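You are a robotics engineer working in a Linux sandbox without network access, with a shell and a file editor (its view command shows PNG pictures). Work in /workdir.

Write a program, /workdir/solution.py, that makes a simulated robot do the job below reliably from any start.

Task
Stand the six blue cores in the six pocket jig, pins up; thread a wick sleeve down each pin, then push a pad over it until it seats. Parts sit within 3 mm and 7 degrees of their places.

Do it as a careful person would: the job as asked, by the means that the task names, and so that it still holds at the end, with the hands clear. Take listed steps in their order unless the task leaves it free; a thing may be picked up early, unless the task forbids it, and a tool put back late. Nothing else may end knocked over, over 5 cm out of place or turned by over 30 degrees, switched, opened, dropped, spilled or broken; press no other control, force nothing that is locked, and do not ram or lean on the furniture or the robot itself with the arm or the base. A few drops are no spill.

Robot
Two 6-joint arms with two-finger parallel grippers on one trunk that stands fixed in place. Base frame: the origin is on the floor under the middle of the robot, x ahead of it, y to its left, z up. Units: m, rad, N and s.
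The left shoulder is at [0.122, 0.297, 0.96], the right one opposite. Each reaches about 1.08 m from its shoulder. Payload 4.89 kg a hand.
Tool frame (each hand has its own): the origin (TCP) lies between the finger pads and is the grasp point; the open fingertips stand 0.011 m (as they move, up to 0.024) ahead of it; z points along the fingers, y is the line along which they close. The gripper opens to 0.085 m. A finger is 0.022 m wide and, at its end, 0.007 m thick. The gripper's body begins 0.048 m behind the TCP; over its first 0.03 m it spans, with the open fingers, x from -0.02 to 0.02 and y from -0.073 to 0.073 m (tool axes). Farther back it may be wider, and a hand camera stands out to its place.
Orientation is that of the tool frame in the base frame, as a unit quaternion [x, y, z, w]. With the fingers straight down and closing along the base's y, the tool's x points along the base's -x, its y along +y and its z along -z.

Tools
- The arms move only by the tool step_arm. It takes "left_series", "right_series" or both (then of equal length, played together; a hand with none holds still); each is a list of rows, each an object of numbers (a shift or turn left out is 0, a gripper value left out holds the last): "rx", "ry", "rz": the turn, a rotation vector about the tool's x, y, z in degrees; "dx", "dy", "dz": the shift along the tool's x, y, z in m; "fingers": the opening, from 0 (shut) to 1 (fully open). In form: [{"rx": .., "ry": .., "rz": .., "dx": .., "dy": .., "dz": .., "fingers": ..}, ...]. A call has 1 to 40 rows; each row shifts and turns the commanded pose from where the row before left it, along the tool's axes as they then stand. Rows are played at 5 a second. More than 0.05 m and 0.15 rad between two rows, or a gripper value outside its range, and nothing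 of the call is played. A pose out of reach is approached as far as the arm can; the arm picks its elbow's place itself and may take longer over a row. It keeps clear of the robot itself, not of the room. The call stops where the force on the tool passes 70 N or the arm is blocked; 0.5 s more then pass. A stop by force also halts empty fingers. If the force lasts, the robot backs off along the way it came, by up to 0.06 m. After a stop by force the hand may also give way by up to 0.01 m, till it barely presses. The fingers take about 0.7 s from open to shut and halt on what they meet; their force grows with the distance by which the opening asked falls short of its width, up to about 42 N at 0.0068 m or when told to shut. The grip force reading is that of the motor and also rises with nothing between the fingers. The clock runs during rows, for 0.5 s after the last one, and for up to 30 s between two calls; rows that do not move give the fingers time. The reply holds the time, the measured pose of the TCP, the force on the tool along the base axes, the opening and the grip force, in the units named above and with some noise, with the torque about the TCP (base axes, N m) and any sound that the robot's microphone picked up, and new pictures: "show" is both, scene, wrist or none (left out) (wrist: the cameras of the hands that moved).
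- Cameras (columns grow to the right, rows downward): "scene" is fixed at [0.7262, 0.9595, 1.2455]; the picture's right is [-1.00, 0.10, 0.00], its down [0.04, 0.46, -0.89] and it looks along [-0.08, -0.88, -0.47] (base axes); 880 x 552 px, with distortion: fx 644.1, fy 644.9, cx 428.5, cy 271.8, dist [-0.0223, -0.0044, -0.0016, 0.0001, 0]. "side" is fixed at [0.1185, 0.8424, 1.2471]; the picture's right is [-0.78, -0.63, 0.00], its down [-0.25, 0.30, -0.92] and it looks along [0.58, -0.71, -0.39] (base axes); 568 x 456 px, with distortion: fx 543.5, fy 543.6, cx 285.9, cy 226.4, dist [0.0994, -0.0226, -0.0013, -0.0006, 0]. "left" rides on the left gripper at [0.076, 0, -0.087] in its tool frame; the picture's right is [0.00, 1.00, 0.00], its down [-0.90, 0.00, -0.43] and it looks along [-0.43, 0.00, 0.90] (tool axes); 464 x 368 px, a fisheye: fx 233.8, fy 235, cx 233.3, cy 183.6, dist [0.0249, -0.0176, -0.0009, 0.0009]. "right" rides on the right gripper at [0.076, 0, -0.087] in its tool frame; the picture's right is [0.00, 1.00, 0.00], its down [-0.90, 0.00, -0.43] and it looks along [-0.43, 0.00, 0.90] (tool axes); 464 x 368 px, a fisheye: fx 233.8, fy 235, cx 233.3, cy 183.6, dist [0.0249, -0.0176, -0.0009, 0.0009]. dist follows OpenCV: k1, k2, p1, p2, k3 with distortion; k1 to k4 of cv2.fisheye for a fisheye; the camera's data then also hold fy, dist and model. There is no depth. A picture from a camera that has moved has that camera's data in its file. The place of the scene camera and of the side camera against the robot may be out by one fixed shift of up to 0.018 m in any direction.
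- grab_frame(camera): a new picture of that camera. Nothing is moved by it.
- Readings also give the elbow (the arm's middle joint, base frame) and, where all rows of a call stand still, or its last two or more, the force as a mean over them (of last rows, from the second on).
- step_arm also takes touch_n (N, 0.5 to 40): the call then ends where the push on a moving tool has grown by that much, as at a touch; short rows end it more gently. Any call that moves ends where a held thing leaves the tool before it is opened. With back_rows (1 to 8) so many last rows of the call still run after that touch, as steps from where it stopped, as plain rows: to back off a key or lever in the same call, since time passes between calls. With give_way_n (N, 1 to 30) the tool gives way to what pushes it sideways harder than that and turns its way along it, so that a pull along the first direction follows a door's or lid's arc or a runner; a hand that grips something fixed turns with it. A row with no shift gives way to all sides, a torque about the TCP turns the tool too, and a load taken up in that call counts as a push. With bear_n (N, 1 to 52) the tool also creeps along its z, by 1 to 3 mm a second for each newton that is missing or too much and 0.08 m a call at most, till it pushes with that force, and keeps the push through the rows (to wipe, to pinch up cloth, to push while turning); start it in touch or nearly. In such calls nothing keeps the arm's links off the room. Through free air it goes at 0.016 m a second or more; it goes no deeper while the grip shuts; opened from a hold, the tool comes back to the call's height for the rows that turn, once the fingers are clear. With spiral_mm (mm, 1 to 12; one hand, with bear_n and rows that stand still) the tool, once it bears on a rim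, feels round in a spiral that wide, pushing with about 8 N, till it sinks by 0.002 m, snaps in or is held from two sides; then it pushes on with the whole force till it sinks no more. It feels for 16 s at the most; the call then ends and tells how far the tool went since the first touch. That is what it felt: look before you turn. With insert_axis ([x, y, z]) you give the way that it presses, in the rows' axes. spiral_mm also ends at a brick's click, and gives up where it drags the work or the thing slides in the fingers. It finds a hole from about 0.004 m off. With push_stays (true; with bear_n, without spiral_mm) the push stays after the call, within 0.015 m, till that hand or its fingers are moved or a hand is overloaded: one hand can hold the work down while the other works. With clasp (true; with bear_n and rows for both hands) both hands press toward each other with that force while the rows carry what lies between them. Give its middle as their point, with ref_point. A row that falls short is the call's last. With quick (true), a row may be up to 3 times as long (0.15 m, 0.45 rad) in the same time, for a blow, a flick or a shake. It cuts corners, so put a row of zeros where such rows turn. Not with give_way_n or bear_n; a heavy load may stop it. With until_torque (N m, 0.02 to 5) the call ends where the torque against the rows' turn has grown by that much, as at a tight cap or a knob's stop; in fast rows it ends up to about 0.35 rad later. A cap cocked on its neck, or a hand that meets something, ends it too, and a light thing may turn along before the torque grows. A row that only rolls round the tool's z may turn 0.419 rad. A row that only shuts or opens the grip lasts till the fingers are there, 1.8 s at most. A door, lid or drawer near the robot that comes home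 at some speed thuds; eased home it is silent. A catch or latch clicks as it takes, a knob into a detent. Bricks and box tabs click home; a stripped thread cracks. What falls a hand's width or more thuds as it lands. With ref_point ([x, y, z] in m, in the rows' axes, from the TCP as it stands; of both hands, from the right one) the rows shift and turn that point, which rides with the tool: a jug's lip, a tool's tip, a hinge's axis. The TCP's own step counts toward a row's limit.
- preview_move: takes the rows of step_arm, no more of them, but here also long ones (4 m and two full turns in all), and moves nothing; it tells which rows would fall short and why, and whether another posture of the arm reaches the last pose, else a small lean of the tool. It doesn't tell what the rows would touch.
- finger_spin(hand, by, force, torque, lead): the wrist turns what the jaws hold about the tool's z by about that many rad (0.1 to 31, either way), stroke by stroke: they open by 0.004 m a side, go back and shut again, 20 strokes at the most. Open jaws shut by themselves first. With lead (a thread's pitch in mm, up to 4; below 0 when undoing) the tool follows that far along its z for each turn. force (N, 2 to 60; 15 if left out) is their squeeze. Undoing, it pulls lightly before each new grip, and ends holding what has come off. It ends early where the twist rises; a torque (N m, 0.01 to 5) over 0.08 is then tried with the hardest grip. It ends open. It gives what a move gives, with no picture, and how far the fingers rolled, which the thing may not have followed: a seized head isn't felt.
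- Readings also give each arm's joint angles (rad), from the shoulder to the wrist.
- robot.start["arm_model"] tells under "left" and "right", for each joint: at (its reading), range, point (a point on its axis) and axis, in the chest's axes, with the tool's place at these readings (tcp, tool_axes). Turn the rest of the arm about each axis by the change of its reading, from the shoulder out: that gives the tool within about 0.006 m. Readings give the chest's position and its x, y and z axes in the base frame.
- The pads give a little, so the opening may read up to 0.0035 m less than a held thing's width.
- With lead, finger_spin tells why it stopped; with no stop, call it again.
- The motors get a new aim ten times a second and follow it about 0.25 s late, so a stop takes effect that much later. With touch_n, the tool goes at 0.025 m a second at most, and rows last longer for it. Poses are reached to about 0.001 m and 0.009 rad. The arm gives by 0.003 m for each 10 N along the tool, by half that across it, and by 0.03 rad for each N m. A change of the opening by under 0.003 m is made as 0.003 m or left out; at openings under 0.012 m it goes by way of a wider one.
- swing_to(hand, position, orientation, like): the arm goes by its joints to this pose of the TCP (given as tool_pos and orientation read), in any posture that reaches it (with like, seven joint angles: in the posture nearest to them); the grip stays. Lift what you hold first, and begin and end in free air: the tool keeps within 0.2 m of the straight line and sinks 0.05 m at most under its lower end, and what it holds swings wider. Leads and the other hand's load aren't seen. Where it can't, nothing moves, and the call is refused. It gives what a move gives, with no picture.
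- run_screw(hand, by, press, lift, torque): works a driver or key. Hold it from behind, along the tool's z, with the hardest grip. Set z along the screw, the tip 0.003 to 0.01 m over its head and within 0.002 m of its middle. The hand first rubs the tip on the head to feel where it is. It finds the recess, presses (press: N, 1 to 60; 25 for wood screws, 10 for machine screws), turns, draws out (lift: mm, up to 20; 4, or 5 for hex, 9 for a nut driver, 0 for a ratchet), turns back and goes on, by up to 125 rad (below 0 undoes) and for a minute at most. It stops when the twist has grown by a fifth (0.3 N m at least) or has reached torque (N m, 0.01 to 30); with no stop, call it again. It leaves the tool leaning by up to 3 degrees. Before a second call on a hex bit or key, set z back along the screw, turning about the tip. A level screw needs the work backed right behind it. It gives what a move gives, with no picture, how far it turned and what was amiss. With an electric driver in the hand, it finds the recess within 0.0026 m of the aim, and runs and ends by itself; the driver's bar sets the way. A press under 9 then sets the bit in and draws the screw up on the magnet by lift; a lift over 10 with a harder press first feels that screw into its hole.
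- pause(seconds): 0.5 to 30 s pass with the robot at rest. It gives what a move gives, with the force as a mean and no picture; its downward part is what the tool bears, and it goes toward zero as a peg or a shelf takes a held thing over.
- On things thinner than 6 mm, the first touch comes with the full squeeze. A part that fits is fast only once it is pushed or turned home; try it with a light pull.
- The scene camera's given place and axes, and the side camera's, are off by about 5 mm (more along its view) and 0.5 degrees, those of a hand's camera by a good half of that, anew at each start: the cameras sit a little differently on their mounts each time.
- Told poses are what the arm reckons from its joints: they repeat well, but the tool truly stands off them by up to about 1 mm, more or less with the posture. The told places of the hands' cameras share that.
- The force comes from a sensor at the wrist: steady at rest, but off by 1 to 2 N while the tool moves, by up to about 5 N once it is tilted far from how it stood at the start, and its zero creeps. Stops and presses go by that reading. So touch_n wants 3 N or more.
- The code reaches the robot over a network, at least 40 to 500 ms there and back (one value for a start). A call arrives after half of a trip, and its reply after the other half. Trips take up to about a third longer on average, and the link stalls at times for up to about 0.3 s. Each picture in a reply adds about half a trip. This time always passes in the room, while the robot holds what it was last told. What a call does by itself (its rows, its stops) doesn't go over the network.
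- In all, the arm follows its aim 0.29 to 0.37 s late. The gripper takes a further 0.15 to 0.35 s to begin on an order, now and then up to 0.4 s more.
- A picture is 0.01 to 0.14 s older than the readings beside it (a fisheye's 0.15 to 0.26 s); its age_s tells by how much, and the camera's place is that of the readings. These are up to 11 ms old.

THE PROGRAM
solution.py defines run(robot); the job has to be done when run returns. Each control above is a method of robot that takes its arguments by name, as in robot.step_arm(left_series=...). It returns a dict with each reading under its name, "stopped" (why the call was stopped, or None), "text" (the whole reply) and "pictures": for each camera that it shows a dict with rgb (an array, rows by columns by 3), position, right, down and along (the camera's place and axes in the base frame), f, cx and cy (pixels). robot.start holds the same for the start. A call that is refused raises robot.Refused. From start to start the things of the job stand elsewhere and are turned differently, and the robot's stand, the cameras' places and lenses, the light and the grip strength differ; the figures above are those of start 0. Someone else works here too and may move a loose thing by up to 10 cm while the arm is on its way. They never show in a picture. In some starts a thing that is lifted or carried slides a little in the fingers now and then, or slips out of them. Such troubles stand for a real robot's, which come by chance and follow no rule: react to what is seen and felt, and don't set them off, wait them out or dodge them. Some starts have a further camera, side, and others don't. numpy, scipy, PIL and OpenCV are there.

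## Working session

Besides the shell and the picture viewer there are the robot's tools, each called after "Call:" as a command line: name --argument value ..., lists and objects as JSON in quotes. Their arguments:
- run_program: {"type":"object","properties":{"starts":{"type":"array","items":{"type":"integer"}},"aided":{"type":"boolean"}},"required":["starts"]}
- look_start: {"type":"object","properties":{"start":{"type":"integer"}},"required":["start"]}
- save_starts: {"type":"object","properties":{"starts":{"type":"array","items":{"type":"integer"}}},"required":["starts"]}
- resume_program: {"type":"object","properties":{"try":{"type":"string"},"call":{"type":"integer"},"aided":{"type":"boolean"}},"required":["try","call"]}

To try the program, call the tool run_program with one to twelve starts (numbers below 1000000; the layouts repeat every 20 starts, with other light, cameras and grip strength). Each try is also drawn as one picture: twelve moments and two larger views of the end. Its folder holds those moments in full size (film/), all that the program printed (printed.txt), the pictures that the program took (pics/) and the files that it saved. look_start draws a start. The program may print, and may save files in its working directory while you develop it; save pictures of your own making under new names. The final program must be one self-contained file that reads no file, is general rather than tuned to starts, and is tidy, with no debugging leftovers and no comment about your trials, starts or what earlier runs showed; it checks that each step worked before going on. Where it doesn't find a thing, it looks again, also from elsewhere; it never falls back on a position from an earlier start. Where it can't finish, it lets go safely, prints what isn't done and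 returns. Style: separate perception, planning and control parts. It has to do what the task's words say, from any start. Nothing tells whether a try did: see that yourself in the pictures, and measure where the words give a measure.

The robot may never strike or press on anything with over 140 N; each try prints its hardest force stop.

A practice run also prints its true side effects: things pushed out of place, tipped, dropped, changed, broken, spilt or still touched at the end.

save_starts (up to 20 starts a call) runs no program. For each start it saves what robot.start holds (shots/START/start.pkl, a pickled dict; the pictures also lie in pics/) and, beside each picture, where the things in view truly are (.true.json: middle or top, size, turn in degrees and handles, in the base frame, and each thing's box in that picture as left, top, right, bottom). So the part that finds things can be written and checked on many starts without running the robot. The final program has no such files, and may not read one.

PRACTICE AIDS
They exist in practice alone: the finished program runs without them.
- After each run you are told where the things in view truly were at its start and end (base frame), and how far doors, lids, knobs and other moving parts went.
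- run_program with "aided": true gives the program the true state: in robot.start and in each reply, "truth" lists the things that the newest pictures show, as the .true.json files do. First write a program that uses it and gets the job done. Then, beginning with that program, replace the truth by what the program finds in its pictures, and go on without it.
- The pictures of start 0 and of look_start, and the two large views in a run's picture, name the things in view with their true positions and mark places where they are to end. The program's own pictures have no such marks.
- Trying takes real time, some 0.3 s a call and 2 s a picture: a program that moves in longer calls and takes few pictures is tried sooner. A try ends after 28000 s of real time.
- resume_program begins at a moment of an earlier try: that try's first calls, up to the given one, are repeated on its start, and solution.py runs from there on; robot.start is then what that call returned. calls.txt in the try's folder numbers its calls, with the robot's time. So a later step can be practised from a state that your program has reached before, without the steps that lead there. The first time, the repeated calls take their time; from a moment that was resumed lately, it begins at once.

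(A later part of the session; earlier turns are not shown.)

```bash
cd /workdir; cat src/00_head.py src/01_trace.py src/05_parts.py src/70_job.py
```

```text
"""Stand six cores in the pocket jig, thread a sleeve on each pin, seat a pad over it.

The file has four parts: perception (cameras and what is measured with them), planning
(kinematics, clearances, grasps and paths), control (guarded motion) and the job itself.
Lengths are in metres, poses are 4 x 4 matrices in the robot's base frame.
"""
import copy
import itertools
from contextlib import suppress
from dataclasses import dataclass, field, replace

import cv2
import numpy as np
from scipy.optimize import least_squares
from scipy.spatial import cKDTree
from scipy.spatial.transform import Rotation

MM = 0.001
X, Y, Z = np.eye(3)
HANDS = ("left", "right")


def unit(v):
    return v / np.linalg.norm(v, axis=-1, keepdims=True)


def turn(vector):
    """Rotation matrix of a rotation vector."""
    return cv2.Rodrigues(np.asarray(vector, float))[0]


def turn_vector(rotation):
    return Rotation.from_matrix(rotation).as_rotvec()


def make_pose(position, rotation=np.eye(3)):
    pose = np.eye(4)
    pose[:3, :3], pose[:3, 3] = rotation, position
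    return pose


def inverse(pose):
    return make_pose(-pose[:3, :3].T @ pose[:3, 3], pose[:3, :3].T)


def apply(pose, points):
    return np.asarray(points, float) @ pose[:3, :3].T + pose[:3, 3]


def shifted(pose, shift):
    return make_pose(pose[:3, 3] + shift, pose[:3, :3])


def heading(angle):
    return np.array([np.cos(angle), np.sin(angle), 0.0])


def signed_angle(a, b, axis):
    """Angle about the axis that takes direction a to direction b."""
    cross = (a[1] * b[2] - a[2] * b[1], a[2] * b[0] - a[0] * b[2], a[0] * b[1] - a[1] * b[0])
    return np.arctan2(axis @ cross, a @ b - (a @ axis) * (b @ axis))


def tool_pose(position, yaw=0.0, tilt=0.0):
    """Fingers down and the camera towards the robot, then tilted and yawed (degrees)."""
    down = np.diag([-1.0, 1.0, -1.0])
    return make_pose(position, turn(Z * np.radians(yaw)) @ down @ turn(Y * np.radians(tilt)))


np.set_printoptions(suppress=True, precision=2, linewidth=200)
TRACE = {"file": None, "calls": None, "time": 0.0, "views": [], "count": 0, "truth": None, "reply": None}
TRUE_NAMES = {"core": "blue core", "sleeve": "long wick sleeve", "pad": "bored pad"}


def trace(*items):
    items = [round(float(i), 2) if isinstance(i, (float, np.floating)) else i for i in items]
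    print("%.1f #%d" % (TRACE["time"], TRACE["count"]), *items, file=TRACE["file"], flush=True)


def trace_tag(*items):
    TRACE["tag"] = " ".join(map(str, items))


def trace_view(arm):
    r = arm.link.readings
    TRACE["views"].append((TRACE["time"], arm.name, TRACE.get("tag"), r["pictures"][arm.name], arm.opening, r.get("truth")))


def truth_off(kind, pose):
    """True middle less the believed one (mm), the true yaw and tilt."""
    middle = apply(pose, Z * kind.length / 2)
    things = [o for o in TRACE["truth"] or [] if o["name"] == TRUE_NAMES[kind.name]]
    if not things:
        return "T:none"
    o = min(things, key=lambda o: np.linalg.norm(np.array(o["centre"]) - middle))
    yaw, tilt = np.degrees(np.arctan2(pose[1, 0], pose[0, 0])), np.degrees(np.arccos(np.clip(pose[2, 2], -1, 1)))
    return "T:%s yaw %.0f/%.0f tilt %.0f/%.0f" % (((np.array(o["centre"]) - middle) * 1000).round(1), o["yaw"], yaw, o["tilt"], tilt)


def trace_call(arguments, reply):
    TRACE["time"] = reply["time"]
    TRACE["count"] += 1
    if reply.get("pictures"):
        TRACE["truth"] = reply.get("truth")
    extra = [l for l in reply["text"].split("\n") if not any(l.startswith(k + ":") for k in reply) and not l.startswith(("left joints", "right joints", "stopped in row"))]
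    if TRACE["calls"] is None:
        TRACE["calls"] = open("moves.txt", "w")
    for hand in HANDS:
        rows = arguments.get(hand + "_series")
        if rows:
            options = {k: v for k, v in arguments.items() if "series" not in k}
            print(TRACE["count"], reply["time"], hand, len(rows), [round(r["fingers"] * 85, 1) for r in rows if "fingers" in r], options, np.array(reply[hand + "_tool_pos"]) * 1000, reply[hand + "_ft_force"], reply[hand + "_width"], reply[hand + "_gripper_force"], (reply["stopped"] or "")[:70], extra, file=TRACE["calls"], flush=True)
    if extra:
        trace("  reply:", extra)

# --------------------------------------------------------------------------------------
# Parts and fixtures. A part's frame has its origin at the foot, x along its width and
# z along its pin or bore. The jig's frame lies amid the pockets' rims, with x along the
# row and y towards the robot.
# --------------------------------------------------------------------------------------

class Prism:
    """A convex solid along z, given in mm: a rectangle with corners rounded to this radius."""

    def __init__(self, width, thickness, low, high, radius=0.0, x=0.0, y=0.0):
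        self.rounded = radius > 0
        self.low = np.array([x - width / 2, y - thickness / 2, low]) * MM
        self.high = np.array([x + width / 2, y + thickness / 2, high]) * MM
        count = 24 if self.rounded else 4
        angles = (np.arange(count) + 0.5) * 2 * np.pi / count
        circle = np.column_stack([np.cos(angles), np.sin(angles), np.zeros(count)])
        inner = np.sign(circle) * [width / 2 - radius, thickness / 2 - radius, 0]
        self.corners = (inner + radius * circle + [x, y, 0]) * MM
        self.sides = np.roll(self.corners, -1, axis=0) - self.corners
        self.normals = np.vstack([unit(np.cross(self.sides, Z)), -Z, Z])
        self.levels = np.append((self.normals[:-2] * self.corners).sum(axis=1), [-low * MM, high * MM])

    def edges(self, eye):
        """Start and run of each edge that shows from the eye, the silhouette included."""
        facing = self.normals @ eye > self.levels
        front, starts, runs = facing[:-2], [], []
        for cap, level in zip(facing[-2:], (self.low[2], self.high[2])):
            if cap or self.high[2] > self.low[2]:
                starts.append(self.corners[front | cap] + level * Z)
                runs.append(self.sides[front | cap])
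        upright = (front != np.roll(front, 1)) | (front & (not self.rounded))
        starts.append(self.corners[upright] + self.low[2] * Z)
        runs.append(np.tile((self.high - self.low) * Z, (upright.sum(), 1)))
        return np.vstack(starts), np.vstack(runs)

    def shifted(self, shift):
        other = copy.copy(self)
        other.low, other.high = self.low + shift, self.high + shift
        other.corners, other.levels = self.corners + shift * (X + Y), self.levels + self.normals @ shift
        return other

    @property
    def vertices(self):
        return np.vstack([self.corners + level * Z for level in (self.low[2], self.high[2])])

    def hides(self, points, eye):
        rates = (eye - points) @ self.normals.T + 1e-12
        crossings = (self.levels - 0.2 * MM - points @ self.normals.T) / rates
        enter = np.where(rates < 0, crossings, 0).max(axis=1)
        return enter < np.where(rates > 0, crossings, 1).min(axis=1)


@dataclass(frozen=True, eq=False)
class Kind:
    """A kind of thing: the solids that a camera sees, and the boxes that the hand keeps off."""
    name: str
    looks: tuple
    bulk: tuple
    width: float = 0.0     # between the jaws
    seat: float = 0.0      # height of its foot over the pocket's rim when it is in place

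    @property
    def length(self):
        return self.bulk[-1].high[2]


CELL, FLANGE = Prism(21.6, 12.2, 2.4, 21.4, x=-1.9), Prism(31.6, 18, 37.6, 40, 8)
PIN, PIN_WIDTH = Prism(2.4, 2.4, 46, 80.2, 1.2), 2.4 * MM
CORE = Kind("core", (CELL, Prism(24.2, 13.4, 21.4, 37.6, 3.4, x=-0.8), FLANGE, Prism(3.8, 3.8, 40, 46, 1.9), PIN),
            (Prism(28, 13, 0, 37), Prism(32, 18, 37, 40), Prism(2.4, 2.4, 40, 80)), 28 * MM, -20 * MM)
SLEEVE = Kind("sleeve", (Prism(5.8, 5.8, 0, 22, 2.9), Prism(3.4, 3.4, 22, 22, 1.7)), (Prism(6, 6, 0, 22),), 6 * MM, 26 * MM)
PAD = Kind("pad", (Prism(31.5, 17.6, 0, 30, 7.9), Prism(6.4, 6.4, 0, 0, 3.2), Prism(6.4, 6.4, 30, 30, 3.2)),
           (Prism(32, 18, 0, 30),), 32 * MM, 20 * MM)
LAYERS = (CORE, SLEEVE, PAD)
SQUEEZED_PAD = (Prism(30, 17.6, 0, 30, 7.7), *PAD.looks[1:])
LIT_PAD_TOP = (Prism(32.7, 18.8, 30, 30, 8.5),)       # a bright face shows a little larger than it is
RACKED_SLEEVE = (Prism(5.8, 5.8, 7, 22, 2.9), SLEEVE.looks[1])
RACK_HOLES = [np.array([(index - 2.5) * 34, 0, 5]) * MM for index in range(6)]
RACK = Kind("rack", (Prism(204, 40, 12, 12),), (Prism(204, 40, 0, 12),))
TRAY = Kind("tray", (Prism(202.5, 182, 12, 12, 10),),
            (Prism(205, 185, 0, 4), *(Prism(205, 4, 0, 14, y=y) for y in (-90.5, 90.5)),
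             *(Prism(4, 185, 0, 14, x=x) for x in (-100.5, 100.5))))
POCKET = Kind("pocket", (Prism(41.5, 28, 0, 0), Prism(32, 18, 0, 0)), (Prism(41.5, 28, -26, 0),))

# The grey strip on the camera's side of an open finger, and its middle in the tool frame, less half the opening.
FINGER_STRIP, FINGER_STRIP_AT = Prism(5.2, 34.3, 0, 0), np.array([10.96, 4.25, -9.37]) * MM

# In the base frame: the robot's trunk, and what is assumed of the bench until the jig is found.
TRUNK = ((-0.15, -0.40, 0.0), (0.13, 0.40, 1.05))
UNSEEN_BENCH = ((0.40, -1.0, 0.0), (1.5, 1.0, 0.86))
BENCH_GUESS = 0.76
WORKSPACE = ((0.40, -0.55), (1.15, 0.68))

POCKETS, POCKET_PITCH, POCKET_HEIGHT = 6, 48 * MM, 26 * MM
POCKET_BLOCK = np.array([41.5, 28.0]) * MM
POCKET_HOLE = np.array([28.0, 14.0]) * MM

# What stands on the bench, as ranges along the jig's x and y, and the height over the bench.
BENCH_TOP = ((-1.5, 0.44), (-1.0, 0.21))
SURVEYED = ((-0.66, 0.46), (-0.24, 0.235))
LOOSE_LAYER = 0.024
FURNITURE = {
    "jig plate": ((-0.166, 0.166), (-0.031, 0.031), 0.006),
    "drawer cabinet": ((-0.05, 0.37), (-0.50, -0.20), 0.22),
    "reject bin": ((-0.24, -0.08), (-0.28, -0.064), 0.09),
    "control box": ((-0.63, -0.268), (-0.30, -0.048), 0.078),
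    "emergency stop": ((-0.57, -0.50), (-0.13, -0.06), 0.105),
    "knobs and display": ((-0.63, -0.268), (-0.30, -0.15), 0.17),
    "sample stand": ((-0.297, -0.231), (-0.026, 0.016), 0.028),
    "sample": ((-0.281, -0.247), (-0.015, 0.005), 0.083),
    "sample's pin": ((-0.267, -0.261), (-0.008, -0.002), 0.093),
    "next station": ((-1.5, -0.65), (-0.30, -0.04), 0.13),
}


@dataclass(eq=False)
class Part:
    kind: Kind
    pose: np.ndarray
    inspected: bool = False

    @property
    def middle(self):
        return apply(self.pose, Z * self.kind.length / 2)

    @property
    def upright(self):
        return abs(self.pose[2, 2]) > 0.7

    @property
    def boxes(self):
        return [(self.pose, box.low, box.high) for box in self.kind.bulk]

    def distance(self, point):
        local = apply(inverse(self.pose), point)
        return min(np.linalg.norm(local - np.clip(local, box.low, box.high)) for box in self.kind.bulk)


# ======================================================================================
# The job
# ======================================================================================

class Job:
    """Cores, then sleeves, then pads; a step that fails is followed by a fresh look and another try."""

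    PATIENCE = 14      # steps in a row that may pass without another part in place

    def __init__(self, robot):
        self.world = World()
        self.mover = Mover(robot, self.world)
        self.planner = Planner(self.world, {hand: arm.kinematics for hand, arm in self.mover.arms.items()})
        self.scout = Scout(self.world, self.planner, self.mover)
        self.handler = Handler(self.world, self.planner, self.mover, self.scout)
        self.surprise = None

    def attempt(self, step, *arguments):
        """Run a step and return whether it worked."""
        try:
            step(*arguments)
        except Trouble as trouble:
            print(f"Setback: {trouble}.")
            trace("SETBACK", trouble)
            if isinstance(trouble, Surprise):
                self.surprise = trouble
            return False
        return True

    def catch_up(self):
        """Look the bench over again if a step has met with a surprise."""
        surprise, self.surprise = self.surprise, None
        if surprise:
            self.scout.survey(surprise.spot)

    def inspect(self, part, hand=None):
        hands = sorted(self.planner.hands_for(part.middle), key=lambda other: other != hand)
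        if not self.scout.inspect(part, hands):
            raise Surprise(f"a {part.kind.name} is not where it was seen", part.middle)

    def free_pads(self):
        """Lay pads that the filled jig would hem in on open bench, while it is still empty."""
        self.catch_up()
        for pad in filter(self.planner.hemmed_in, self.world.parts(PAD)):
            if not pad.inspected:
                self.inspect(pad)
            transfer = self.planner.hemmed_in(pad) and self.planner.shifting(pad, range(POCKETS))
            if transfer:
                self.handler.transfer(transfer)

    def advance(self, kind):
        """Take the next step towards another part of this kind in its place."""
        self.catch_up()
        transfer = self.planner.next_transfer(kind)
        doubtful = [part for part in self.world.parts(kind) if not part.inspected]
        if transfer and transfer.grasp.part.inspected:
            self.handler.transfer(transfer)
        elif transfer:
            self.inspect(transfer.grasp.part, transfer.grasp.hand)
        elif doubtful:
            self.inspect(doubtful[0])
        else:
            self.planner.failed.clear()
            raise Surprise(f"no {kind.name} is within reach")

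    def fill(self, kind):
        idle = 0
        while self.world.waiting(kind) and idle < self.PATIENCE:
            wanted = self.world.wanted(kind)
            self.attempt(self.advance, kind)
            idle = 0 if self.world.wanted(kind) < wanted else idle + 1

    def review(self):
        """Look at every finished pocket once more, and put right what is not."""
        for index, stack in enumerate(self.world.stacks):
            if len(stack) == len(LAYERS):
                self.attempt(self.handler.settle, PAD, index, stack[-1].inspected)

    def undone(self):
        """What is not done, in words."""
        for number, stack in enumerate(self.world.stacks, 1):
            lacking = [kind.name for kind in LAYERS[len(stack):]]
            if lacking:
                yield f"pocket {number} has no {', no '.join(lacking)}"
            elif not stack[-1].inspected:
                yield f"the pad in pocket {number} is not seated"

    def run(self):
        if any(self.attempt(self.scout.orient) for _ in range(3)):
            any(self.attempt(self.free_pads) for _ in range(4))
            for _ in range(2):
                for kind in LAYERS:
                    self.fill(kind)
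                self.review()
                if not any(self.undone()):
                    break
        for hand in self.mover.hands:
            self.attempt(self.mover.park, hand)
        undone = "; ".join(self.undone())
        print(f"Not done: {undone}." if undone else "All six cores stand in the jig, each with its sleeve and pad.")


def run(robot):
    Job(robot).run()
```

```bash
cd /workdir; cat src/10_cam.py src/11_fit.py src/12_jig.py
```

```text
# ======================================================================================
# Perception
# ======================================================================================

FAINT_EDGE = 12.0      # grey levels a pixel at which an edge counts half
EDGE_SCATTER = 1.5     # pixels, allowing for errors that neighbouring edge points share


class View:
    """One picture of a hand camera, with the hand's pose and opening at that moment."""

    def __init__(self, picture, mount, opening):
        axes = np.array([picture["right"], picture["down"], picture["along"]]).T
        self.told = make_pose(picture["position"], Rotation.from_matrix(axes).as_matrix())
        self.mount, self.opening = mount, opening
        self.tool = self.told @ inverse(mount.nominal)
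        self.rgb = np.asarray(picture["rgb"], np.float32)
        self.focal = np.array([picture["f"], picture["fy"]])
        self.middle = np.array([picture["cx"], picture["cy"]])
        self.distortion = np.array(picture["dist"])
        self._clear, self._tensors = None, {}

    @property
    def pose(self):
        return self.told @ self.mount.correction

    @property
    def eye(self):
        return self.pose[:3, 3]

    def _bend(self, angle):
        return np.polyval([*self.distortion[::-1], 1.0], angle ** 2)

    def project(self, points, pose=None):
        pose = self.pose if pose is None else pose
        local = (np.asarray(points, float) - pose[:3, 3]) @ pose[:3, :3]
        radius = np.hypot(local[..., 0], local[..., 1]) + 1e-12
        angle = np.arctan2(radius, local[..., 2])
        scale = np.minimum(angle, 1.5) * self._bend(np.minimum(angle, 1.5)) / radius
        return local[..., :2] * scale[..., None] * self.focal + self.middle

    def ray(self, pixels):
        flat = (np.asarray(pixels, float) - self.middle) / self.focal
        radius = angle = np.hypot(flat[..., 0], flat[..., 1]) + 1e-12
        for _ in range(6):
            angle = radius / self._bend(angle)
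        sideways = flat * (np.sin(angle) / radius)[..., None]
        return np.concatenate([sideways, np.cos(angle)[..., None]], -1) @ self.pose[:3, :3].T

    def on_plane(self, pixels, point, normal=Z):
        ray = self.ray(pixels)
        return self.eye + ray * ((point - self.eye) @ normal / (ray @ normal))[..., None]

    def at(self, pixels, image=None):
        """Interpolated values of the picture, or of a map of the same size."""
        image = self.rgb if image is None else image
        pixels = np.asarray(pixels, np.float32)
        sheet = pixels.reshape(-1, pixels.shape[-2] if pixels.ndim > 1 else 1, 2)
        values = cv2.remap(image, sheet[..., 0], sheet[..., 1], cv2.INTER_LINEAR)
        return values.reshape(pixels.shape[:-1] + image.shape[2:])

    def sample(self, points, image=None):
        return self.at(self.project(points), image)

    def contrast(self, pixels, normals, blur):
        """Change of colour along the normals, less half of that across them."""
        if blur not in self._tensors:
            smooth = cv2.GaussianBlur(self.rgb, (0, 0), blur)
            down, across = np.gradient(smooth, axis=(0, 1))
            self._tensors[blur] = np.dstack([(a * b).sum(axis=-1) for a, b in
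                                             ((across, across), (across, down), (down, down))])
        xx, xy, yy = np.moveaxis(self.at(pixels, self._tensors[blur]), -1, 0)
        along = xx * normals[..., 0] ** 2 + 2 * xy * normals[..., 0] * normals[..., 1] + yy * normals[..., 1] ** 2
        return np.maximum(np.sqrt(np.abs(along)) - 0.5 * np.sqrt(np.abs(xx + yy - along)), 0)

    @property
    def clear(self):
        """1 where the picture shows the room, 0 on the lens's rim and on the hand itself."""
        if self._clear is None:
            rows, columns = np.indices(self.rgb.shape[:2])
            radius = np.hypot(*((np.dstack([columns, rows]) - self.middle) / self.focal).T).T
            clear = (radius < 0.97).astype(np.uint8)
            clear[:2], clear[-2:], clear[:, :2], clear[:, -2:] = 0, 0, 0, 0
            hand = np.zeros_like(clear)
            for low, high in hand_boxes(self.opening)[:-HOUSING_BOXES]:
                outline = self.project(apply(self.tool, box_points(low, high, 0.02)))
                cv2.fillConvexPoly(hand, cv2.convexHull(np.rint(outline).astype(np.int32)), 1)
            grown = 3 if self.mount.calibrated else 21
            clear[cv2.dilate(hand, np.ones((grown, grown), np.uint8)) > 0] = 0
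            self._clear = clear.astype(np.float32)
        return self._clear

    def shows(self, points):
        return self.sample(points, self.clear) > 0.99

    def behind(self, load):
        """The same view, less what a part in the hand hides."""
        view = copy.copy(self)
        view._clear = self.clear.copy()
        for solid in load.kind.bulk:
            rim = self.project(apply(self.tool @ load.pose, solid.vertices))
            cv2.fillConvexPoly(view._clear, cv2.convexHull(np.rint(rim).astype(np.int32)), 0)
        view._clear = cv2.erode(view._clear, np.ones((3, 3), np.uint8))
        return view

    def with_hand(self):
        """The same view, with the hand itself counted as visible."""
        view = copy.copy(self)
        view._clear = np.ones_like(self.clear)
        return view


@dataclass
class Mount:
    """Where a camera sits on its hand: as told, and the correction found by calibration."""
    nominal: np.ndarray
    correction: np.ndarray = field(default_factory=lambda: np.eye(4))
    calibrated: bool = False


def grid(origin, across, down, half_across, half_down, step):
    """Points of a plane patch, as rows along 'down' and columns along 'across'."""
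    a, b = (step * np.arange(-round(h / step), round(h / step) + 1) for h in (half_across, half_down))
    return origin + a[None, :, None] * across + b[:, None, None] * down


def peak(values):
    """Index, to a fraction, of the largest value along the last axis."""
    index = np.clip(values.argmax(-1), 1, values.shape[-1] - 2)
    a, b, c = (np.take_along_axis(values, index[..., None] + k, -1)[..., 0] for k in (-1, 0, 1))
    return index + np.clip(0.5 * (a - c) / np.minimum(a - 2 * b + c, -1e-9), -1, 1)



def outline(solids, view, pose):
    """Points on the edges of a model that the view shows and their directions, in the model's frame.

    Also gives each point's share, which is less than 1 where edges fall together in the picture.
    """
    eye = apply(inverse(pose), view.eye)
    starts, runs = (np.vstack(column) for column in zip(*(solid.edges(eye) for solid in solids)))
    spacing = 2.0 * np.linalg.norm(eye) / view.focal[0]
    lengths = np.linalg.norm(np.cross(runs, unit(eye)), axis=1) / spacing
    ends = np.cumsum(lengths)
    marks = np.arange(0.5, ends[-1])
    edge = np.searchsorted(ends, marks)
    points = starts[edge] + runs[edge] * (1 - (ends[edge] - marks) / lengths[edge])[:, None]
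    seen = view.shows(apply(pose, points))
    for solid in solids:
        seen &= ~solid.hides(points, eye)
    pixels = view.project(apply(pose, points[seen]))
    crowd = cKDTree(pixels).query_ball_point(pixels, 1.7, return_length=True)
    return points[seen], unit(runs[edge][seen]), 1 / np.maximum(crowd, 1)


def in_picture(view, points, directions):
    """Pixels of points on edges, and the edges' normals in the picture."""
    pixels = view.project(points)
    return pixels, unit(view.project(points + 0.1 * MM * directions) - pixels)[..., ::-1] * [1, -1]


def edge_scores(solids, views, poses, blur):
    """How well the model's edges lie on edges of the pictures at each of some poses of like attitude."""
    poses = np.asarray(poses)
    total, count = np.zeros(len(poses)), 1
    for view in views:
        points, directions, shares = outline(solids, view, poses[len(poses) // 2])
        if len(points):
            turned = poses[:, :3, :3].transpose(0, 2, 1)
            pixels, normals = in_picture(view, points @ turned + poses[:, None, :3, 3], directions @ turned)
            contrast = view.contrast(pixels, normals, blur)
            total += contrast / (contrast + FAINT_EDGE) @ shares
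            count += shares.sum()
    return total / count


def nearest_edges(view, pixels, normals, reach):
    """For each pixel, how far along its normal the likeliest edge lies, and how distinct it is."""
    steps = np.arange(-6, 7) * min(reach / 3, 1.0)
    profile = view.contrast(pixels[:, None] + steps[:, None] * normals[:, None], normals[:, None], 0.6)
    before, here, after = profile[:, :-2], profile[:, 1:-1], profile[:, 2:]
    strength = here / (here + FAINT_EDGE) * (here >= before) * (here > after)
    offsets = steps[1:-1] + (steps[1] - steps[0]) * 0.5 * (before - after) / np.minimum(before - 2 * here + after, -1e-9)
    best = (strength * np.exp(-0.5 * (offsets / reach) ** 2)).argmax(axis=1)[:, None]
    offsets, strength = (np.take_along_axis(values, best, 1)[:, 0] for values in (offsets, strength))
    return np.where(strength > 0, offsets, 0), strength


def refine(solids, views, pose, freedom):
    """Fit a model's pose to the edges in the pictures; returns it and the share of edges found.

    Each row of 'freedom' is a motion (shift, then turn about the base's origin) as large as is plausible.
    """
    amounts, fitted, support = np.zeros(len(freedom)), pose, 0.0
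    for reach in (3.0, 3.0, 2.0, 1.5, 1.2, 1.2):
        rows = []
        for view in views:
            points, directions, shares = outline(solids, view, fitted)
            if len(points):
                points = apply(fitted, points)
                pixels, normals = in_picture(view, points, directions @ fitted[:3, :3].T)
                moves = freedom[:, None, :3] + np.cross(freedom[:, None, 3:], points)
                slopes = ((view.project(points + 0.01 * moves) - pixels) * normals).sum(axis=-1).T / 0.01
                rows.append(np.column_stack([slopes, *nearest_edges(view, pixels, normals, reach), shares]))
        if not rows:
            return pose, 0.0
        rows = np.vstack(rows)
        slopes, (offsets, strength, shares) = rows[:, :-3], rows[:, -3:].T
        step = np.zeros(len(freedom))
        for _ in range(3):
            weights = shares * strength / (1 + ((offsets - slopes @ step) / (0.5 * reach)) ** 2) / EDGE_SCATTER ** 2
            normal = slopes.T * weights
            step = np.linalg.solve(normal @ slopes + np.eye(len(step)), normal @ offsets - amounts)
        amounts += step
        fitted = moved(fitted, step @ freedom)
        support = np.average(strength * np.exp(-0.5 * ((offsets - slopes @ step) / 0.8) ** 2), weights=shares)
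    return fitted, support


def moved(pose, motion):
    """The pose after a small motion (shift, then turn about the base's origin)."""
    position = pose[:3, 3]
    return make_pose(position + motion[:3] + np.cross(motion[3:], position), turn(motion[3:]) @ pose[:3, :3])


def motions(pivot, shifts=(), turns=()):
    """Rows of freedom for a fit: these shifts, and these turns about the pivot."""
    return np.array([[*shift, 0, 0, 0] for shift in shifts] + [[*np.cross(pivot, swing), *swing] for swing in turns])


def best_shift(solids, views, pose, shifts, blur=1.0):
    """The pose, shifted by that one of the shifts at which the model's edges fit best."""
    poses = np.tile(pose, (len(shifts), 1, 1))
    poses[:, :3, 3] += shifts
    scores = edge_scores(solids, views, poses, blur)
    return poses[scores.argmax()], scores.max()


def square(half, step):
    """Level shifts on a grid."""
    return grid(0, X, Y, half, half, step).reshape(-1, 3)

def orange_map(rgb):
    red, green, blue = np.moveaxis(rgb, -1, 0)
    hue = (green - blue) / np.maximum(red - blue, 1)
    return red * ((red - blue > 0.17 * red + 8) & (hue > 0.2) & (hue < 0.74))


def pocket_offsets():
    return (np.arange(POCKETS) - (POCKETS - 1) / 2) * POCKET_PITCH


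def jig_pose(middle, angle):
    """The jig's frame: amid the pockets' rims, x along the row, y towards the robot."""
    return make_pose(middle, turn(Z * angle))


def find_jig(view):
    """Rough pose of the jig from one picture, by matching its row of orange rims."""
    step = 1.5 * MM
    low, high = np.array(WORKSPACE)
    middle = np.array([*(low + high) / 2, BENCH_GUESS + POCKET_HEIGHT])
    points = grid(middle, X, Y, *(high - low) / 2, step)
    image = view.sample(points, orange_map(view.rgb) * view.clear)
    patch = grid(0, X, Y, 0.19, 0.19, step)
    best = (0.0, None)
    for angle in np.radians(np.arange(0, 180, 2.5)):
        local = patch @ turn(Z * angle)
        along = np.abs(local[..., 0] % POCKET_PITCH - POCKET_PITCH / 2)
        within = lambda size: (along < size[0] / 2) & (np.abs(local[..., 1]) < size[1] / 2)
        row = np.abs(local[..., 0]) < POCKETS * POCKET_PITCH / 2
        template = (row * (within(POCKET_BLOCK) - 2.0 * within(POCKET_HOLE))).astype(np.float32)
        score = cv2.filter2D(image, -1, template, borderType=cv2.BORDER_CONSTANT)
        score /= np.maximum(template, 0).sum()
        if score.max() > best[0]:
            best = (score.max(), jig_pose(points.reshape(-1, 3)[score.argmax()], angle))
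    return best[1] if best[0] > 60 else None


def measure_pockets(view, jig, search):
    """Pixels of the middles of those pockets' rims that the view shows well, by pocket number."""
    row = [Prism(*(solid.high - solid.low)[:2] / MM, 0, 0, x=offset / MM)
           for offset in pocket_offsets() for solid in POCKET.looks]
    jig, _ = best_shift(row, [view], jig, square(search, MM))
    pixels = {}
    for index, offset in enumerate(pocket_offsets()):
        pocket = jig @ make_pose(offset * X)
        corners = apply(pocket, 1.1 * POCKET.looks[0].corners)
        if unit(view.eye - pocket[:3, 3])[2] > 0.5 and view.shows(corners).all():
            pocket, _ = best_shift(POCKET.looks, [view], pocket, square(search / 4, MM / 2))
            pocket, support = refine(POCKET.looks, [view], pocket, motions(0, (5 * MM * X, 5 * MM * Y)))
            if support > 0.3:
                pixels[index] = view.project(pocket[:3, 3])
    return pixels


def measure_fingers(view):
    """Middles of the open fingers' grey strips, as pairs of base-frame point and pixel."""
    pairs, view = [], view.with_hand()
    for side in (-1, 1):
        middle = (FINGER_STRIP_AT + view.opening / 2 * Y) * [1, side, 1]
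        strip = view.tool @ make_pose(middle, np.column_stack([Y, Z, X]))
        found, _ = best_shift([FINGER_STRIP], [view], strip, square(4 * MM, MM / 2) @ strip[:3, :3].T)
        found, support = refine([FINGER_STRIP], [view], found, motions(0, 5 * MM * strip[:3, :2].T))
        if support > 0.4:
            pairs.append((strip[:3, 3], view.project(found[:3, 3])))
    return pairs


def calibrate(views, jig):
    """Fit the camera's mount and the jig's pose to the pockets and fingers in pictures of one hand.

    Each picture of the jig may be off by a small shift of its own, as the arm is. Sets the mount's
    correction and returns the jig's pose, or None if too little of it shows.
    """
    mount = views[0].mount
    spread = np.array([3 * MM, 3 * MM, 8 * MM, 0.004, 0.004, 0.004] + [0.35 * MM] * (3 * len(views)))
    state = np.array([*jig[:3, 3], np.arctan2(jig[1, 0], jig[0, 0]), *np.zeros(len(spread))])

    def errors(x):
        correction = make_pose(x[4:7], turn(x[7:10]))
        middles = apply(jig_pose(x[:3], x[3]), np.outer(pocket_offsets(), X))
        misses = [view.project(point, view.told @ correction) - pixel
                  for view, rims, strips, shift in zip(views, pockets, fingers, x[10:].reshape(-1, 3))
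                  for point, pixel in [(middles[index] + shift, pixel) for index, pixel in rims.items()] + strips]
        return np.concatenate([np.ravel(misses) / 0.2, x[4:] / spread, [(x[2] - jig[2, 3]) / 0.02]])

    for search, rough in ((16 * MM, True), (4 * MM, False)):
        pockets = [measure_pockets(view, jig_pose(state[:3], state[3]), search) for view in views]
        fingers = [[] if rough else measure_fingers(view) for view in views]
        if sum(map(len, pockets)) < 6:
            return None
        fit = least_squares(errors, state, loss="soft_l1", f_scale=1.5, x_scale=0.001)
        state = fit.x
        mount.correction = make_pose(state[4:7], turn(state[7:10]))
    mount.calibrated = True
    trace("calibrate", sum(map(len, pockets)) + 100 * sum(map(len, fingers)), state[4:7] * 1000, np.degrees(state[7:10]), state[:3] * 1000, np.degrees(state[3]), "rms px", 0.2 * np.sqrt(np.mean(fit.fun[:-len(spread) - 1] ** 2)), "shift", np.abs(state[10:]).max() * 1000)
    return jig_pose(state[:3], state[3])
```

```bash
cd /workdir; cat src/14_find.py src/16_measure.py
```

```text
def greenness(rgb):
    return rgb[..., 1] - rgb[..., 0]


def paleness(rgb):
    red, green, blue = np.moveaxis(rgb, -1, 0)
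    return np.float32((red > 0.9 * green) & (blue > 0.88 * red) & (blue < 1.15 * green) & (green > 130))


def thinness(rgb):
    """High on small pale things in a map of the bench; long bright edges along its rows are left out."""
    ridges = cv2.morphologyEx(rgb[..., 0], cv2.MORPH_TOPHAT, np.ones((7, 7)))
    ridges = cv2.morphologyEx(ridges, cv2.MORPH_TOPHAT, np.ones((1, 23)))
    return np.minimum(ridges / 80, 1) * (rgb[..., 0] > 0.8 * rgb.max(axis=-1))


def blueness(rgb):
    return np.float32((rgb[..., 2] > 1.15 * rgb[..., 1] + 8) & (rgb[..., 2] > rgb[..., 0] + 35))


# How a part shows from above: its colour, the size of that patch, the colour's least share, the spacing.
SIGNATURES = {CORE: (blueness, 15 * MM, 0.3, 20 * MM), SLEEVE: (thinness, 4 * MM, 0.3, 14 * MM),
              PAD: (paleness, 21 * MM, 0.55, 27 * MM)}
# Pitch and roll, in degrees, of a part that rests on a floor, and of one that leans on something.
FLAT_ATTITUDES = {CORE: [(86, 0), (86, 180), (86, 90), (86, -90), (0, 0)], SLEEVE: [(90, 0), (0, 0)], PAD: [(90, 0), (0, 0)]}
LEANING_ATTITUDES = {CORE: list(itertools.product((73, 87, 101), range(0, 360, 30))),
                     SLEEVE: [(65, 0), (115, 0), (40, 0), (140, 0)],
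                     PAD: [(75, 0), (105, 0), (90, 20), (90, -20), (90, 45), (90, -45), (90, 90), (55, 0), (125, 0)]}
FAINT_FIT, CLEAR_FIT = 0.3, 0.38      # shares of a model's edges that suggest a part, and that show it


class Overhead:
    """The bench from above, pieced together from pictures at one height; 'screens' are boxes that hide it."""

    def __init__(self, views, jig, screens, height, step=1.5 * MM):
        (x0, x1), (y0, y1) = SURVEYED
        self.step, self.bench = step, jig[2, 3] - POCKET_HEIGHT
        self.frame = jig @ make_pose([(x0 + x1) / 2, (y0 + y1) / 2, height - POCKET_HEIGHT])
        self.points = apply(self.frame, grid(0, X, Y, (x1 - x0) / 2, (y1 - y0) / 2, step))
        self.on_bench = (apply(inverse(jig), self.points)[..., :2] < np.array(BENCH_TOP)[:, 1] - 6 * MM).all(axis=-1)
        self.layers = []
        for view in views:
            pixels = view.project(self.points)
            steepness = unit(view.eye - self.points)[..., 2]
            weight = np.float32(view.at(pixels, view.clear) * steepness * (steepness > 0.55))
            eye = apply(inverse(self.frame), view.eye)
            for frame, low, high in screens:
                corners = apply(inverse(self.frame) @ frame, list(itertools.product(*zip(low, high))))
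                corners[:, 2] = np.clip(corners[:, 2], -height, 0.9 * eye[2])
                shadow = eye + (corners - eye) * (eye[2] / (eye[2] - corners[:, 2]))[:, None]
                cells = np.rint((shadow[:, :2] + [(x1 - x0) / 2, (y1 - y0) / 2]) / step).astype(np.int32)
                cv2.fillConvexPoly(weight, cv2.convexHull(cells), 0)
            self.layers.append((view.at(pixels), weight))
        self.weight = sum(weight for _, weight in self.layers)

    def mean(self, measure, size):
        """The measure, averaged over the pictures and over squares of that size; and how well each is seen."""
        window = (2 * round(size / self.step / 2) + 1,) * 2
        total = cv2.blur(sum(measure(rgb) * weight for rgb, weight in self.layers), window)
        weight = cv2.blur(self.weight, window)
        return total / np.maximum(weight, 1e-3), weight

    def spots(self, measure, size, least, apart):
        """Middles of the patches of about that size where the measure is high, the highest first."""
        share, weight = self.mean(measure, size)
        share = cv2.GaussianBlur(share * np.minimum(weight / 0.5, 1), (0, 0), size / self.step / 3) * self.on_bench
        while share.max() > least:
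            spot = self.points.reshape(-1, 3)[share.argmax()]
            share[np.linalg.norm(self.points - spot, axis=-1) < apart] = 0
            yield spot

    def find_holder(self, views, kind, sign):
        """The rack, which is greener than the bench (sign 1), or the tray, which is less so (sign -1)."""
        green, weight = self.mean(greenness, 0)
        image = sign * (green - np.median(green[weight > 0.3])) * (weight > 0.3)
        half = kind.bulk[0].high[:2]
        patch = grid(0, X, Y, 0.16, 0.16, 2 * self.step)
        best = (8.0, None)
        for angle in np.radians(np.arange(0, 180, 3)):
            beyond = (np.abs(patch @ turn(Z * angle))[..., :2] - half).max(axis=-1)
            inside, around = (beyond < 0) & (beyond > -0.02), (beyond > 0) & (beyond < 0.012)
            template = np.float32(inside / inside.sum() - around / around.sum())
            score = cv2.filter2D(np.float32(image[::2, ::2]), -1, template, borderType=cv2.BORDER_CONSTANT)
            if score.max() > best[0]:
                middle = self.points[::2, ::2].reshape(-1, 3)[score.argmax()]
                best = (score.max(), make_pose([*middle[:2], self.bench], self.frame[:3, :3] @ turn(Z * angle)))
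        if best[1] is None:
            return None
        near = best_views(views, best[1][:3, 3])
        swings = [best[1] @ make_pose(0, turn(Z * angle)) for angle in np.radians(np.arange(-4, 4.1, 1))]
        pose, _ = max((best_shift(kind.looks, near, pose, square(6 * MM, 1.5 * MM)) for pose in swings), key=second)
        pose, support = refine(kind.looks, near, pose, motions(pose[:3, 3], (5 * MM * X, 5 * MM * Y), [0.05 * Z]))
        trace("holder", kind.name, best[0], support)
        return Part(kind, pose) if support > 0.2 else None


def second(pair):
    return pair[1]


def best_views(views, point, count=3):
    """The nearest views that show the surroundings of a point."""
    around = point + square(0.015, 0.015)
    showing = [view for view in views if view.shows(around).all() and unit(view.eye - point)[2] > 0.2]
    return sorted(showing, key=lambda view: np.linalg.norm(view.eye - point))[:count]


def resting_pose(kind, rotation, anchor, spot, floor):
    """A part in this attitude on a floor at that height, with its anchor point over the spot."""
    lowest = min((solid.vertices @ rotation[2]).min() for solid in kind.looks)
    return make_pose([*(spot - rotation @ anchor)[:2], floor - lowest], rotation)


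def level_motions(part, shift, swing):
    return motions(part.middle, shift * np.eye(3)[:2], [swing * Z])


def free_motions(part, shift, swing):
    return motions(part.middle, shift * np.eye(3), swing * np.eye(3))


def anchor_of(kind):
    """The point of a part by which its colour gives it away."""
    return (CELL.low + CELL.high) / 2 if kind is CORE else kind.length / 2 * Z


def looks_white(sleeve, views):
    """Whether a sleeve's place shows white and not green: an empty hole of the rack has much the same edges."""
    colours = np.array([view.sample(apply(sleeve.pose, np.outer(np.linspace(10, 20, 6) * MM, Z))) for view in views])
    return np.median(greenness(colours) / np.maximum(colours[..., 1], 1)) < 0.33


def stands_out(sleeve, views):
    """From 0 to 1, how much brighter a sleeve's place is than what lies beside it and beyond its ends."""
    line, leads = apply(sleeve.pose, np.outer(np.linspace(0, SLEEVE.length, 7), Z)), []
    for view in views:
        sight = unit(sleeve.middle - view.eye)
        side = 5.5 * MM * unit(np.cross(sleeve.pose[:3, 2], sight))
        beyond, spread = np.cross(sight, side), np.outer([-0.3, 0, 0.3], side)
        patches = line[1:-1], line[1:-1] + side, line[1:-1] - side, line[0] - beyond + spread, line[-1] + beyond + spread
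        inside, *around = (np.median(view.sample(patch)[..., 0]) for patch in patches)
        leads.append(inside - np.mean(sorted(around)[-2:]))
    return np.clip(np.median(leads) / 70, 0, 1)


def resting_trials(kind, views, spot, floor, attitudes):
    """The few poses about a spot, in these attitudes (pitch and roll), that fit the pictures best."""
    if kind is CORE:
        yaws, shifts = range(0, 360, 6), square(3 * MM, 1.5 * MM)
    else:
        yaws, shifts = range(0, 180, 10), square(8 * MM, 2 * MM if kind is PAD else MM)
    trials = []
    for (pitch, roll), yaw in itertools.product(attitudes, yaws):
        if kind is not SLEEVE or pitch or not yaw:
            rotation = turn(Z * np.radians(yaw)) @ turn(X * np.radians(pitch)) @ turn(Z * np.radians(roll))
            pose = resting_pose(kind, rotation, anchor_of(kind), spot, floor)
            trials.append(best_shift(kind.looks, views, pose, shifts, 1.4))
    trials = (Part(kind, pose) for pose, _ in sorted(trials, key=second, reverse=True))
    return list(itertools.islice((trial for trial in trials if kind is not SLEEVE or looks_white(trial, views)), 4))


def fit_loose(kind, views, spot, floor, close=False):
    """The likeliest pose of a loose part about a spot, and the share of its edges found there.

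    It is taken to rest flat on the floor unless a tilted pose fits clearly better.
    """
    trials = resting_trials(kind, views, spot, floor, FLAT_ATTITUDES[kind])
    if not trials:
        return make_pose(spot), 0.0
    pose, _ = max((refine(kind.looks, views, trial.pose, level_motions(trial, 4 * MM, 0.12)) for trial in trials), key=second)
    _, support = refine(kind.looks, views, pose, motions(pose[:3, 3], 2 * MM * np.eye(3)))
    if close and (kind is PAD or support < CLEAR_FIT + 0.03):
        trials += resting_trials(kind, views, spot, floor, LEANING_ATTITUDES[kind])
    free = max((refine(kind.looks, views, trial.pose, free_motions(trial, 4 * MM, 0.15)) for trial in trials), key=second)
    TRACE["fit"] = np.array([support, free[1], np.degrees(pose_gap(pose, free[0])[1]), (Part(kind, free[0]).middle - Part(kind, pose).middle)[2] * 1000])
    if free[1] > support + 0.045:
        pose, support = free
    part = Part(kind, pose)
    return pose, support * (stands_out(part, views) if kind is SLEEVE and not part.upright else 1)


def looks_of(part):
    return RACKED_SLEEVE if part.kind is SLEEVE and part.upright else part.kind.looks


def refit(part, views, search):
    """A loose part's pose, corrected by a small level shift, and the share of its edges found."""
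    pose, _ = best_shift(looks_of(part), views, part.pose, square(search, MM / 2))
    return refine(looks_of(part), views, pose, level_motions(Part(part.kind, pose), 1.5 * MM, 0.03))


def recheck(part, view):
    """A loose part's pose, corrected across the line of sight of one picture, and the share of its edges found."""
    sight = unit(part.middle - view.eye)
    right = unit(np.cross(view.pose[:3, 1], sight))
    down = np.cross(sight, right)
    pose, _ = best_shift(looks_of(part), [view], part.pose, grid(0, right, down, 2.5 * MM, 2.5 * MM, MM / 2).reshape(-1, 3))
    return refine(looks_of(part), [view], pose, motions(part.middle, (MM * right, MM * down), [0.03 * Z]))


def fit_closely(part, views, floor):
    """The pose of a loose part as close pictures have it, and the share of its edges found."""
    fits = [fit_loose(part.kind, views, apply(part.pose, anchor_of(part.kind)), floor, close=True)]
    if part.kind is SLEEVE and part.upright:
        pose, support = refit(part, views, 4 * MM)
        fits.append((pose, support * looks_white(Part(SLEEVE, pose), views)))
    TRACE["fits"] = [f[1] for f in fits]
    return max(fits, key=second)


def find_racked(views, rack):
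    """The sleeves that stand in the rack."""
    found = []
    for hole in RACK_HOLES:
        sleeve = Part(SLEEVE, rack.pose @ make_pose(hole))
        near = best_views(views, sleeve.middle)
        if near:
            sleeve.pose, support = refit(sleeve, near, 4 * MM)
            trace("  racked", support, looks_white(sleeve, near))
            if support > FAINT_FIT and looks_white(sleeve, near):
                found.append(sleeve)
    return found


def find_loose(kind, overheads, views, floor_under, known):
    """Parts of one kind that lie about, the likeliest first; 'known' are things already accounted for."""
    fits = []
    for overhead in overheads:
        spots = (spot for spot in overhead.spots(*SIGNATURES[kind])
                 if all(part.distance([*spot[:2], part.middle[2]]) > 5 * MM for part in known))
        for spot in itertools.islice(spots, 16):
            near = best_views(views, spot)
            if near:
                fits.append(fit_loose(kind, near, spot, floor_under(spot)))
                trace("  spot", kind.name, spot * 1000, TRACE["fit"])
    found = []
    for pose, support in sorted(fits, key=second, reverse=True):
        part = Part(kind, pose)
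        if (support > FAINT_FIT or kind is CORE) and all(other.distance(part.middle) > 2 * MM for other in [*known, *found]):
            found.append(part)
    return found


def stack_looks(layers):
    """What shows of a pocket with that many parts in place, in the pocket's frame."""
    if layers == 0:
        return POCKET.looks
    shown = [(POCKET.looks[:1], 0.0), (CORE.looks[1:], CORE.seat), (SLEEVE.looks[:1], SLEEVE.seat), (PAD.looks[:1], PAD.seat)]
    return [solid.shifted(height * Z) for solids, height in shown[:layers + 1] for solid in solids]


def locate_jig(view, jig, layers):
    """The jig's pose as this very picture has it, given how many parts each pocket holds."""
    solids = [solid.shifted(offset * X) for offset, count in zip(pocket_offsets(), layers)
              if count is not None for solid in stack_looks(count)]
    return refine(solids, [view], jig, motions(0, 0.8 * MM * np.eye(3)))


def locate_pin(view, pocket, layers):
    """The pocket's frame, moved onto the pin of the core that stands in it."""
    return refine(stack_looks(layers)[2:], [view], pocket, motions(pocket[:3, 3], 0.6 * MM * np.eye(3)[:2], [0.02 * Z]))


def measure_held(view, load):
    """The pose of a part in the fingers, and the share of its edges found.

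    One picture does not tell depth: a part that shows well out of place is taken to have slid along the
    fingers, any other to be off across the line of sight. A pad's roll about its bore is left out.
    """
    tool, start = view.tool, view.tool @ load.pose
    looks, rolls = (SQUEEZED_PAD, (0, 7, -7, 14, -14)) if load.kind is PAD else (load.kind.looks, [0])
    across, closing, along = tool[:3, :3].T
    pivot = apply(tool, (fingertip(view.opening) - 8 * MM) * Z)
    trials = []
    for roll in (make_pose(0, turn(Z * angle)) for angle in np.radians(rolls)):
        trials.append((roll, *best_shift(looks, [view], start @ roll, np.outer(np.arange(-4, 14, 0.5) * MM, along))))
    roll, slid, _ = max(trials, key=lambda trial: trial[-1])
    steady, support = refine(looks, [view], start @ roll, motions(pivot, 0.6 * MM * tool[:3, :3].T, [0.01 * closing]))
    slid, slid_support = refine(looks, [view], slid,
                                motions(pivot, (2 * MM * along, 0.3 * MM * across, 0.6 * MM * closing), [0.02 * closing]))
    slide, sight = (slid - start)[:3, 3], unit(pivot - view.eye)
    TRACE["held"] = np.array([support, slid_support, slide @ along / MM, np.degrees(np.arcsin(roll[1, 0]))])
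    if slid_support > support and abs(slide @ along) > 2.2 * MM:
        steady, support = slid if slide @ along > 0 else shifted(slid, -(slide @ sight) * sight), slid_support
    return inverse(tool) @ steady @ inverse(roll), support


def fit_seated(kind, views, pocket):
    """The pose of a core or pad in a pocket, where it may stand too high or turned, and its share of edges."""
    looks, yaws = (CORE.looks[1:], (0, 180)) if kind is CORE else (PAD.looks[:1], range(0, 180, 10))
    shifts = grid(16 * MM * Z, pocket[:3, 0], 2 * Z, 2 * MM, 8.5 * MM, 0.5 * MM).reshape(-1, 3)
    trials = [best_shift(looks, views, pocket @ make_pose(kind.seat * Z, turn(Z * np.radians(yaw))), shifts) for yaw in yaws]
    return max((refine(looks, views, pose, motions(pose[:3, 3], (0.7 * MM * X, 0.7 * MM * Y, 2 * MM * Z), [0.08 * Z]))
                for pose, _ in sorted(trials, key=second, reverse=True)[:3]), key=second)


def pad_yaw(view, pocket, height):
    """By how much a pad with its foot at that height is turned against its pocket, from a steep view."""
    trials = [best_shift(LIT_PAD_TOP, [view], pocket @ make_pose(height * Z, turn(Z * np.radians(yaw))),
                         square(2.5 * MM, MM / 2)) for yaw in range(0, 180, 6)]
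    pose, support = max((refine(LIT_PAD_TOP, [view], pose, level_motions(Part(PAD, pose), 1.5 * MM, 0.1))
                         for pose, _ in sorted(trials, key=second, reverse=True)[:3]), key=second)
    trace("  pad top", support)
    yaw = signed_angle(pocket[:3, 0], pose[:3, 0], Z)
    return (yaw + np.pi / 2) % np.pi - np.pi / 2 if support > CLEAR_FIT else None


def sleeve_share(view, pocket):
    """Near 1 if the stem over a pocket has edges as far apart as a sleeve's, near 0 if as a bare pin's."""
    step = MM / 4
    across = unit(np.cross(Z, view.eye - pocket[:3, 3]))
    patch = view.sample(grid(apply(pocket, 38 * MM * Z), across, Z, 6 * MM, 8 * MM, step))
    light = patch.sum(axis=-1, keepdims=True) + 30
    hues = np.dstack([patch / light, 0.1 * np.log(light)])
    edges = np.median(np.linalg.norm(np.gradient(hues, axis=1), axis=-1), axis=0)
    middles = len(edges) // 2 + np.arange(-6, 7)
    wide, narrow = (np.minimum(edges[middles - half], edges[middles + half]).max()
                    for half in (round(3.2 * MM / step), round(1.3 * MM / step)))
    return wide / max(wide + narrow, 1e-9)
```

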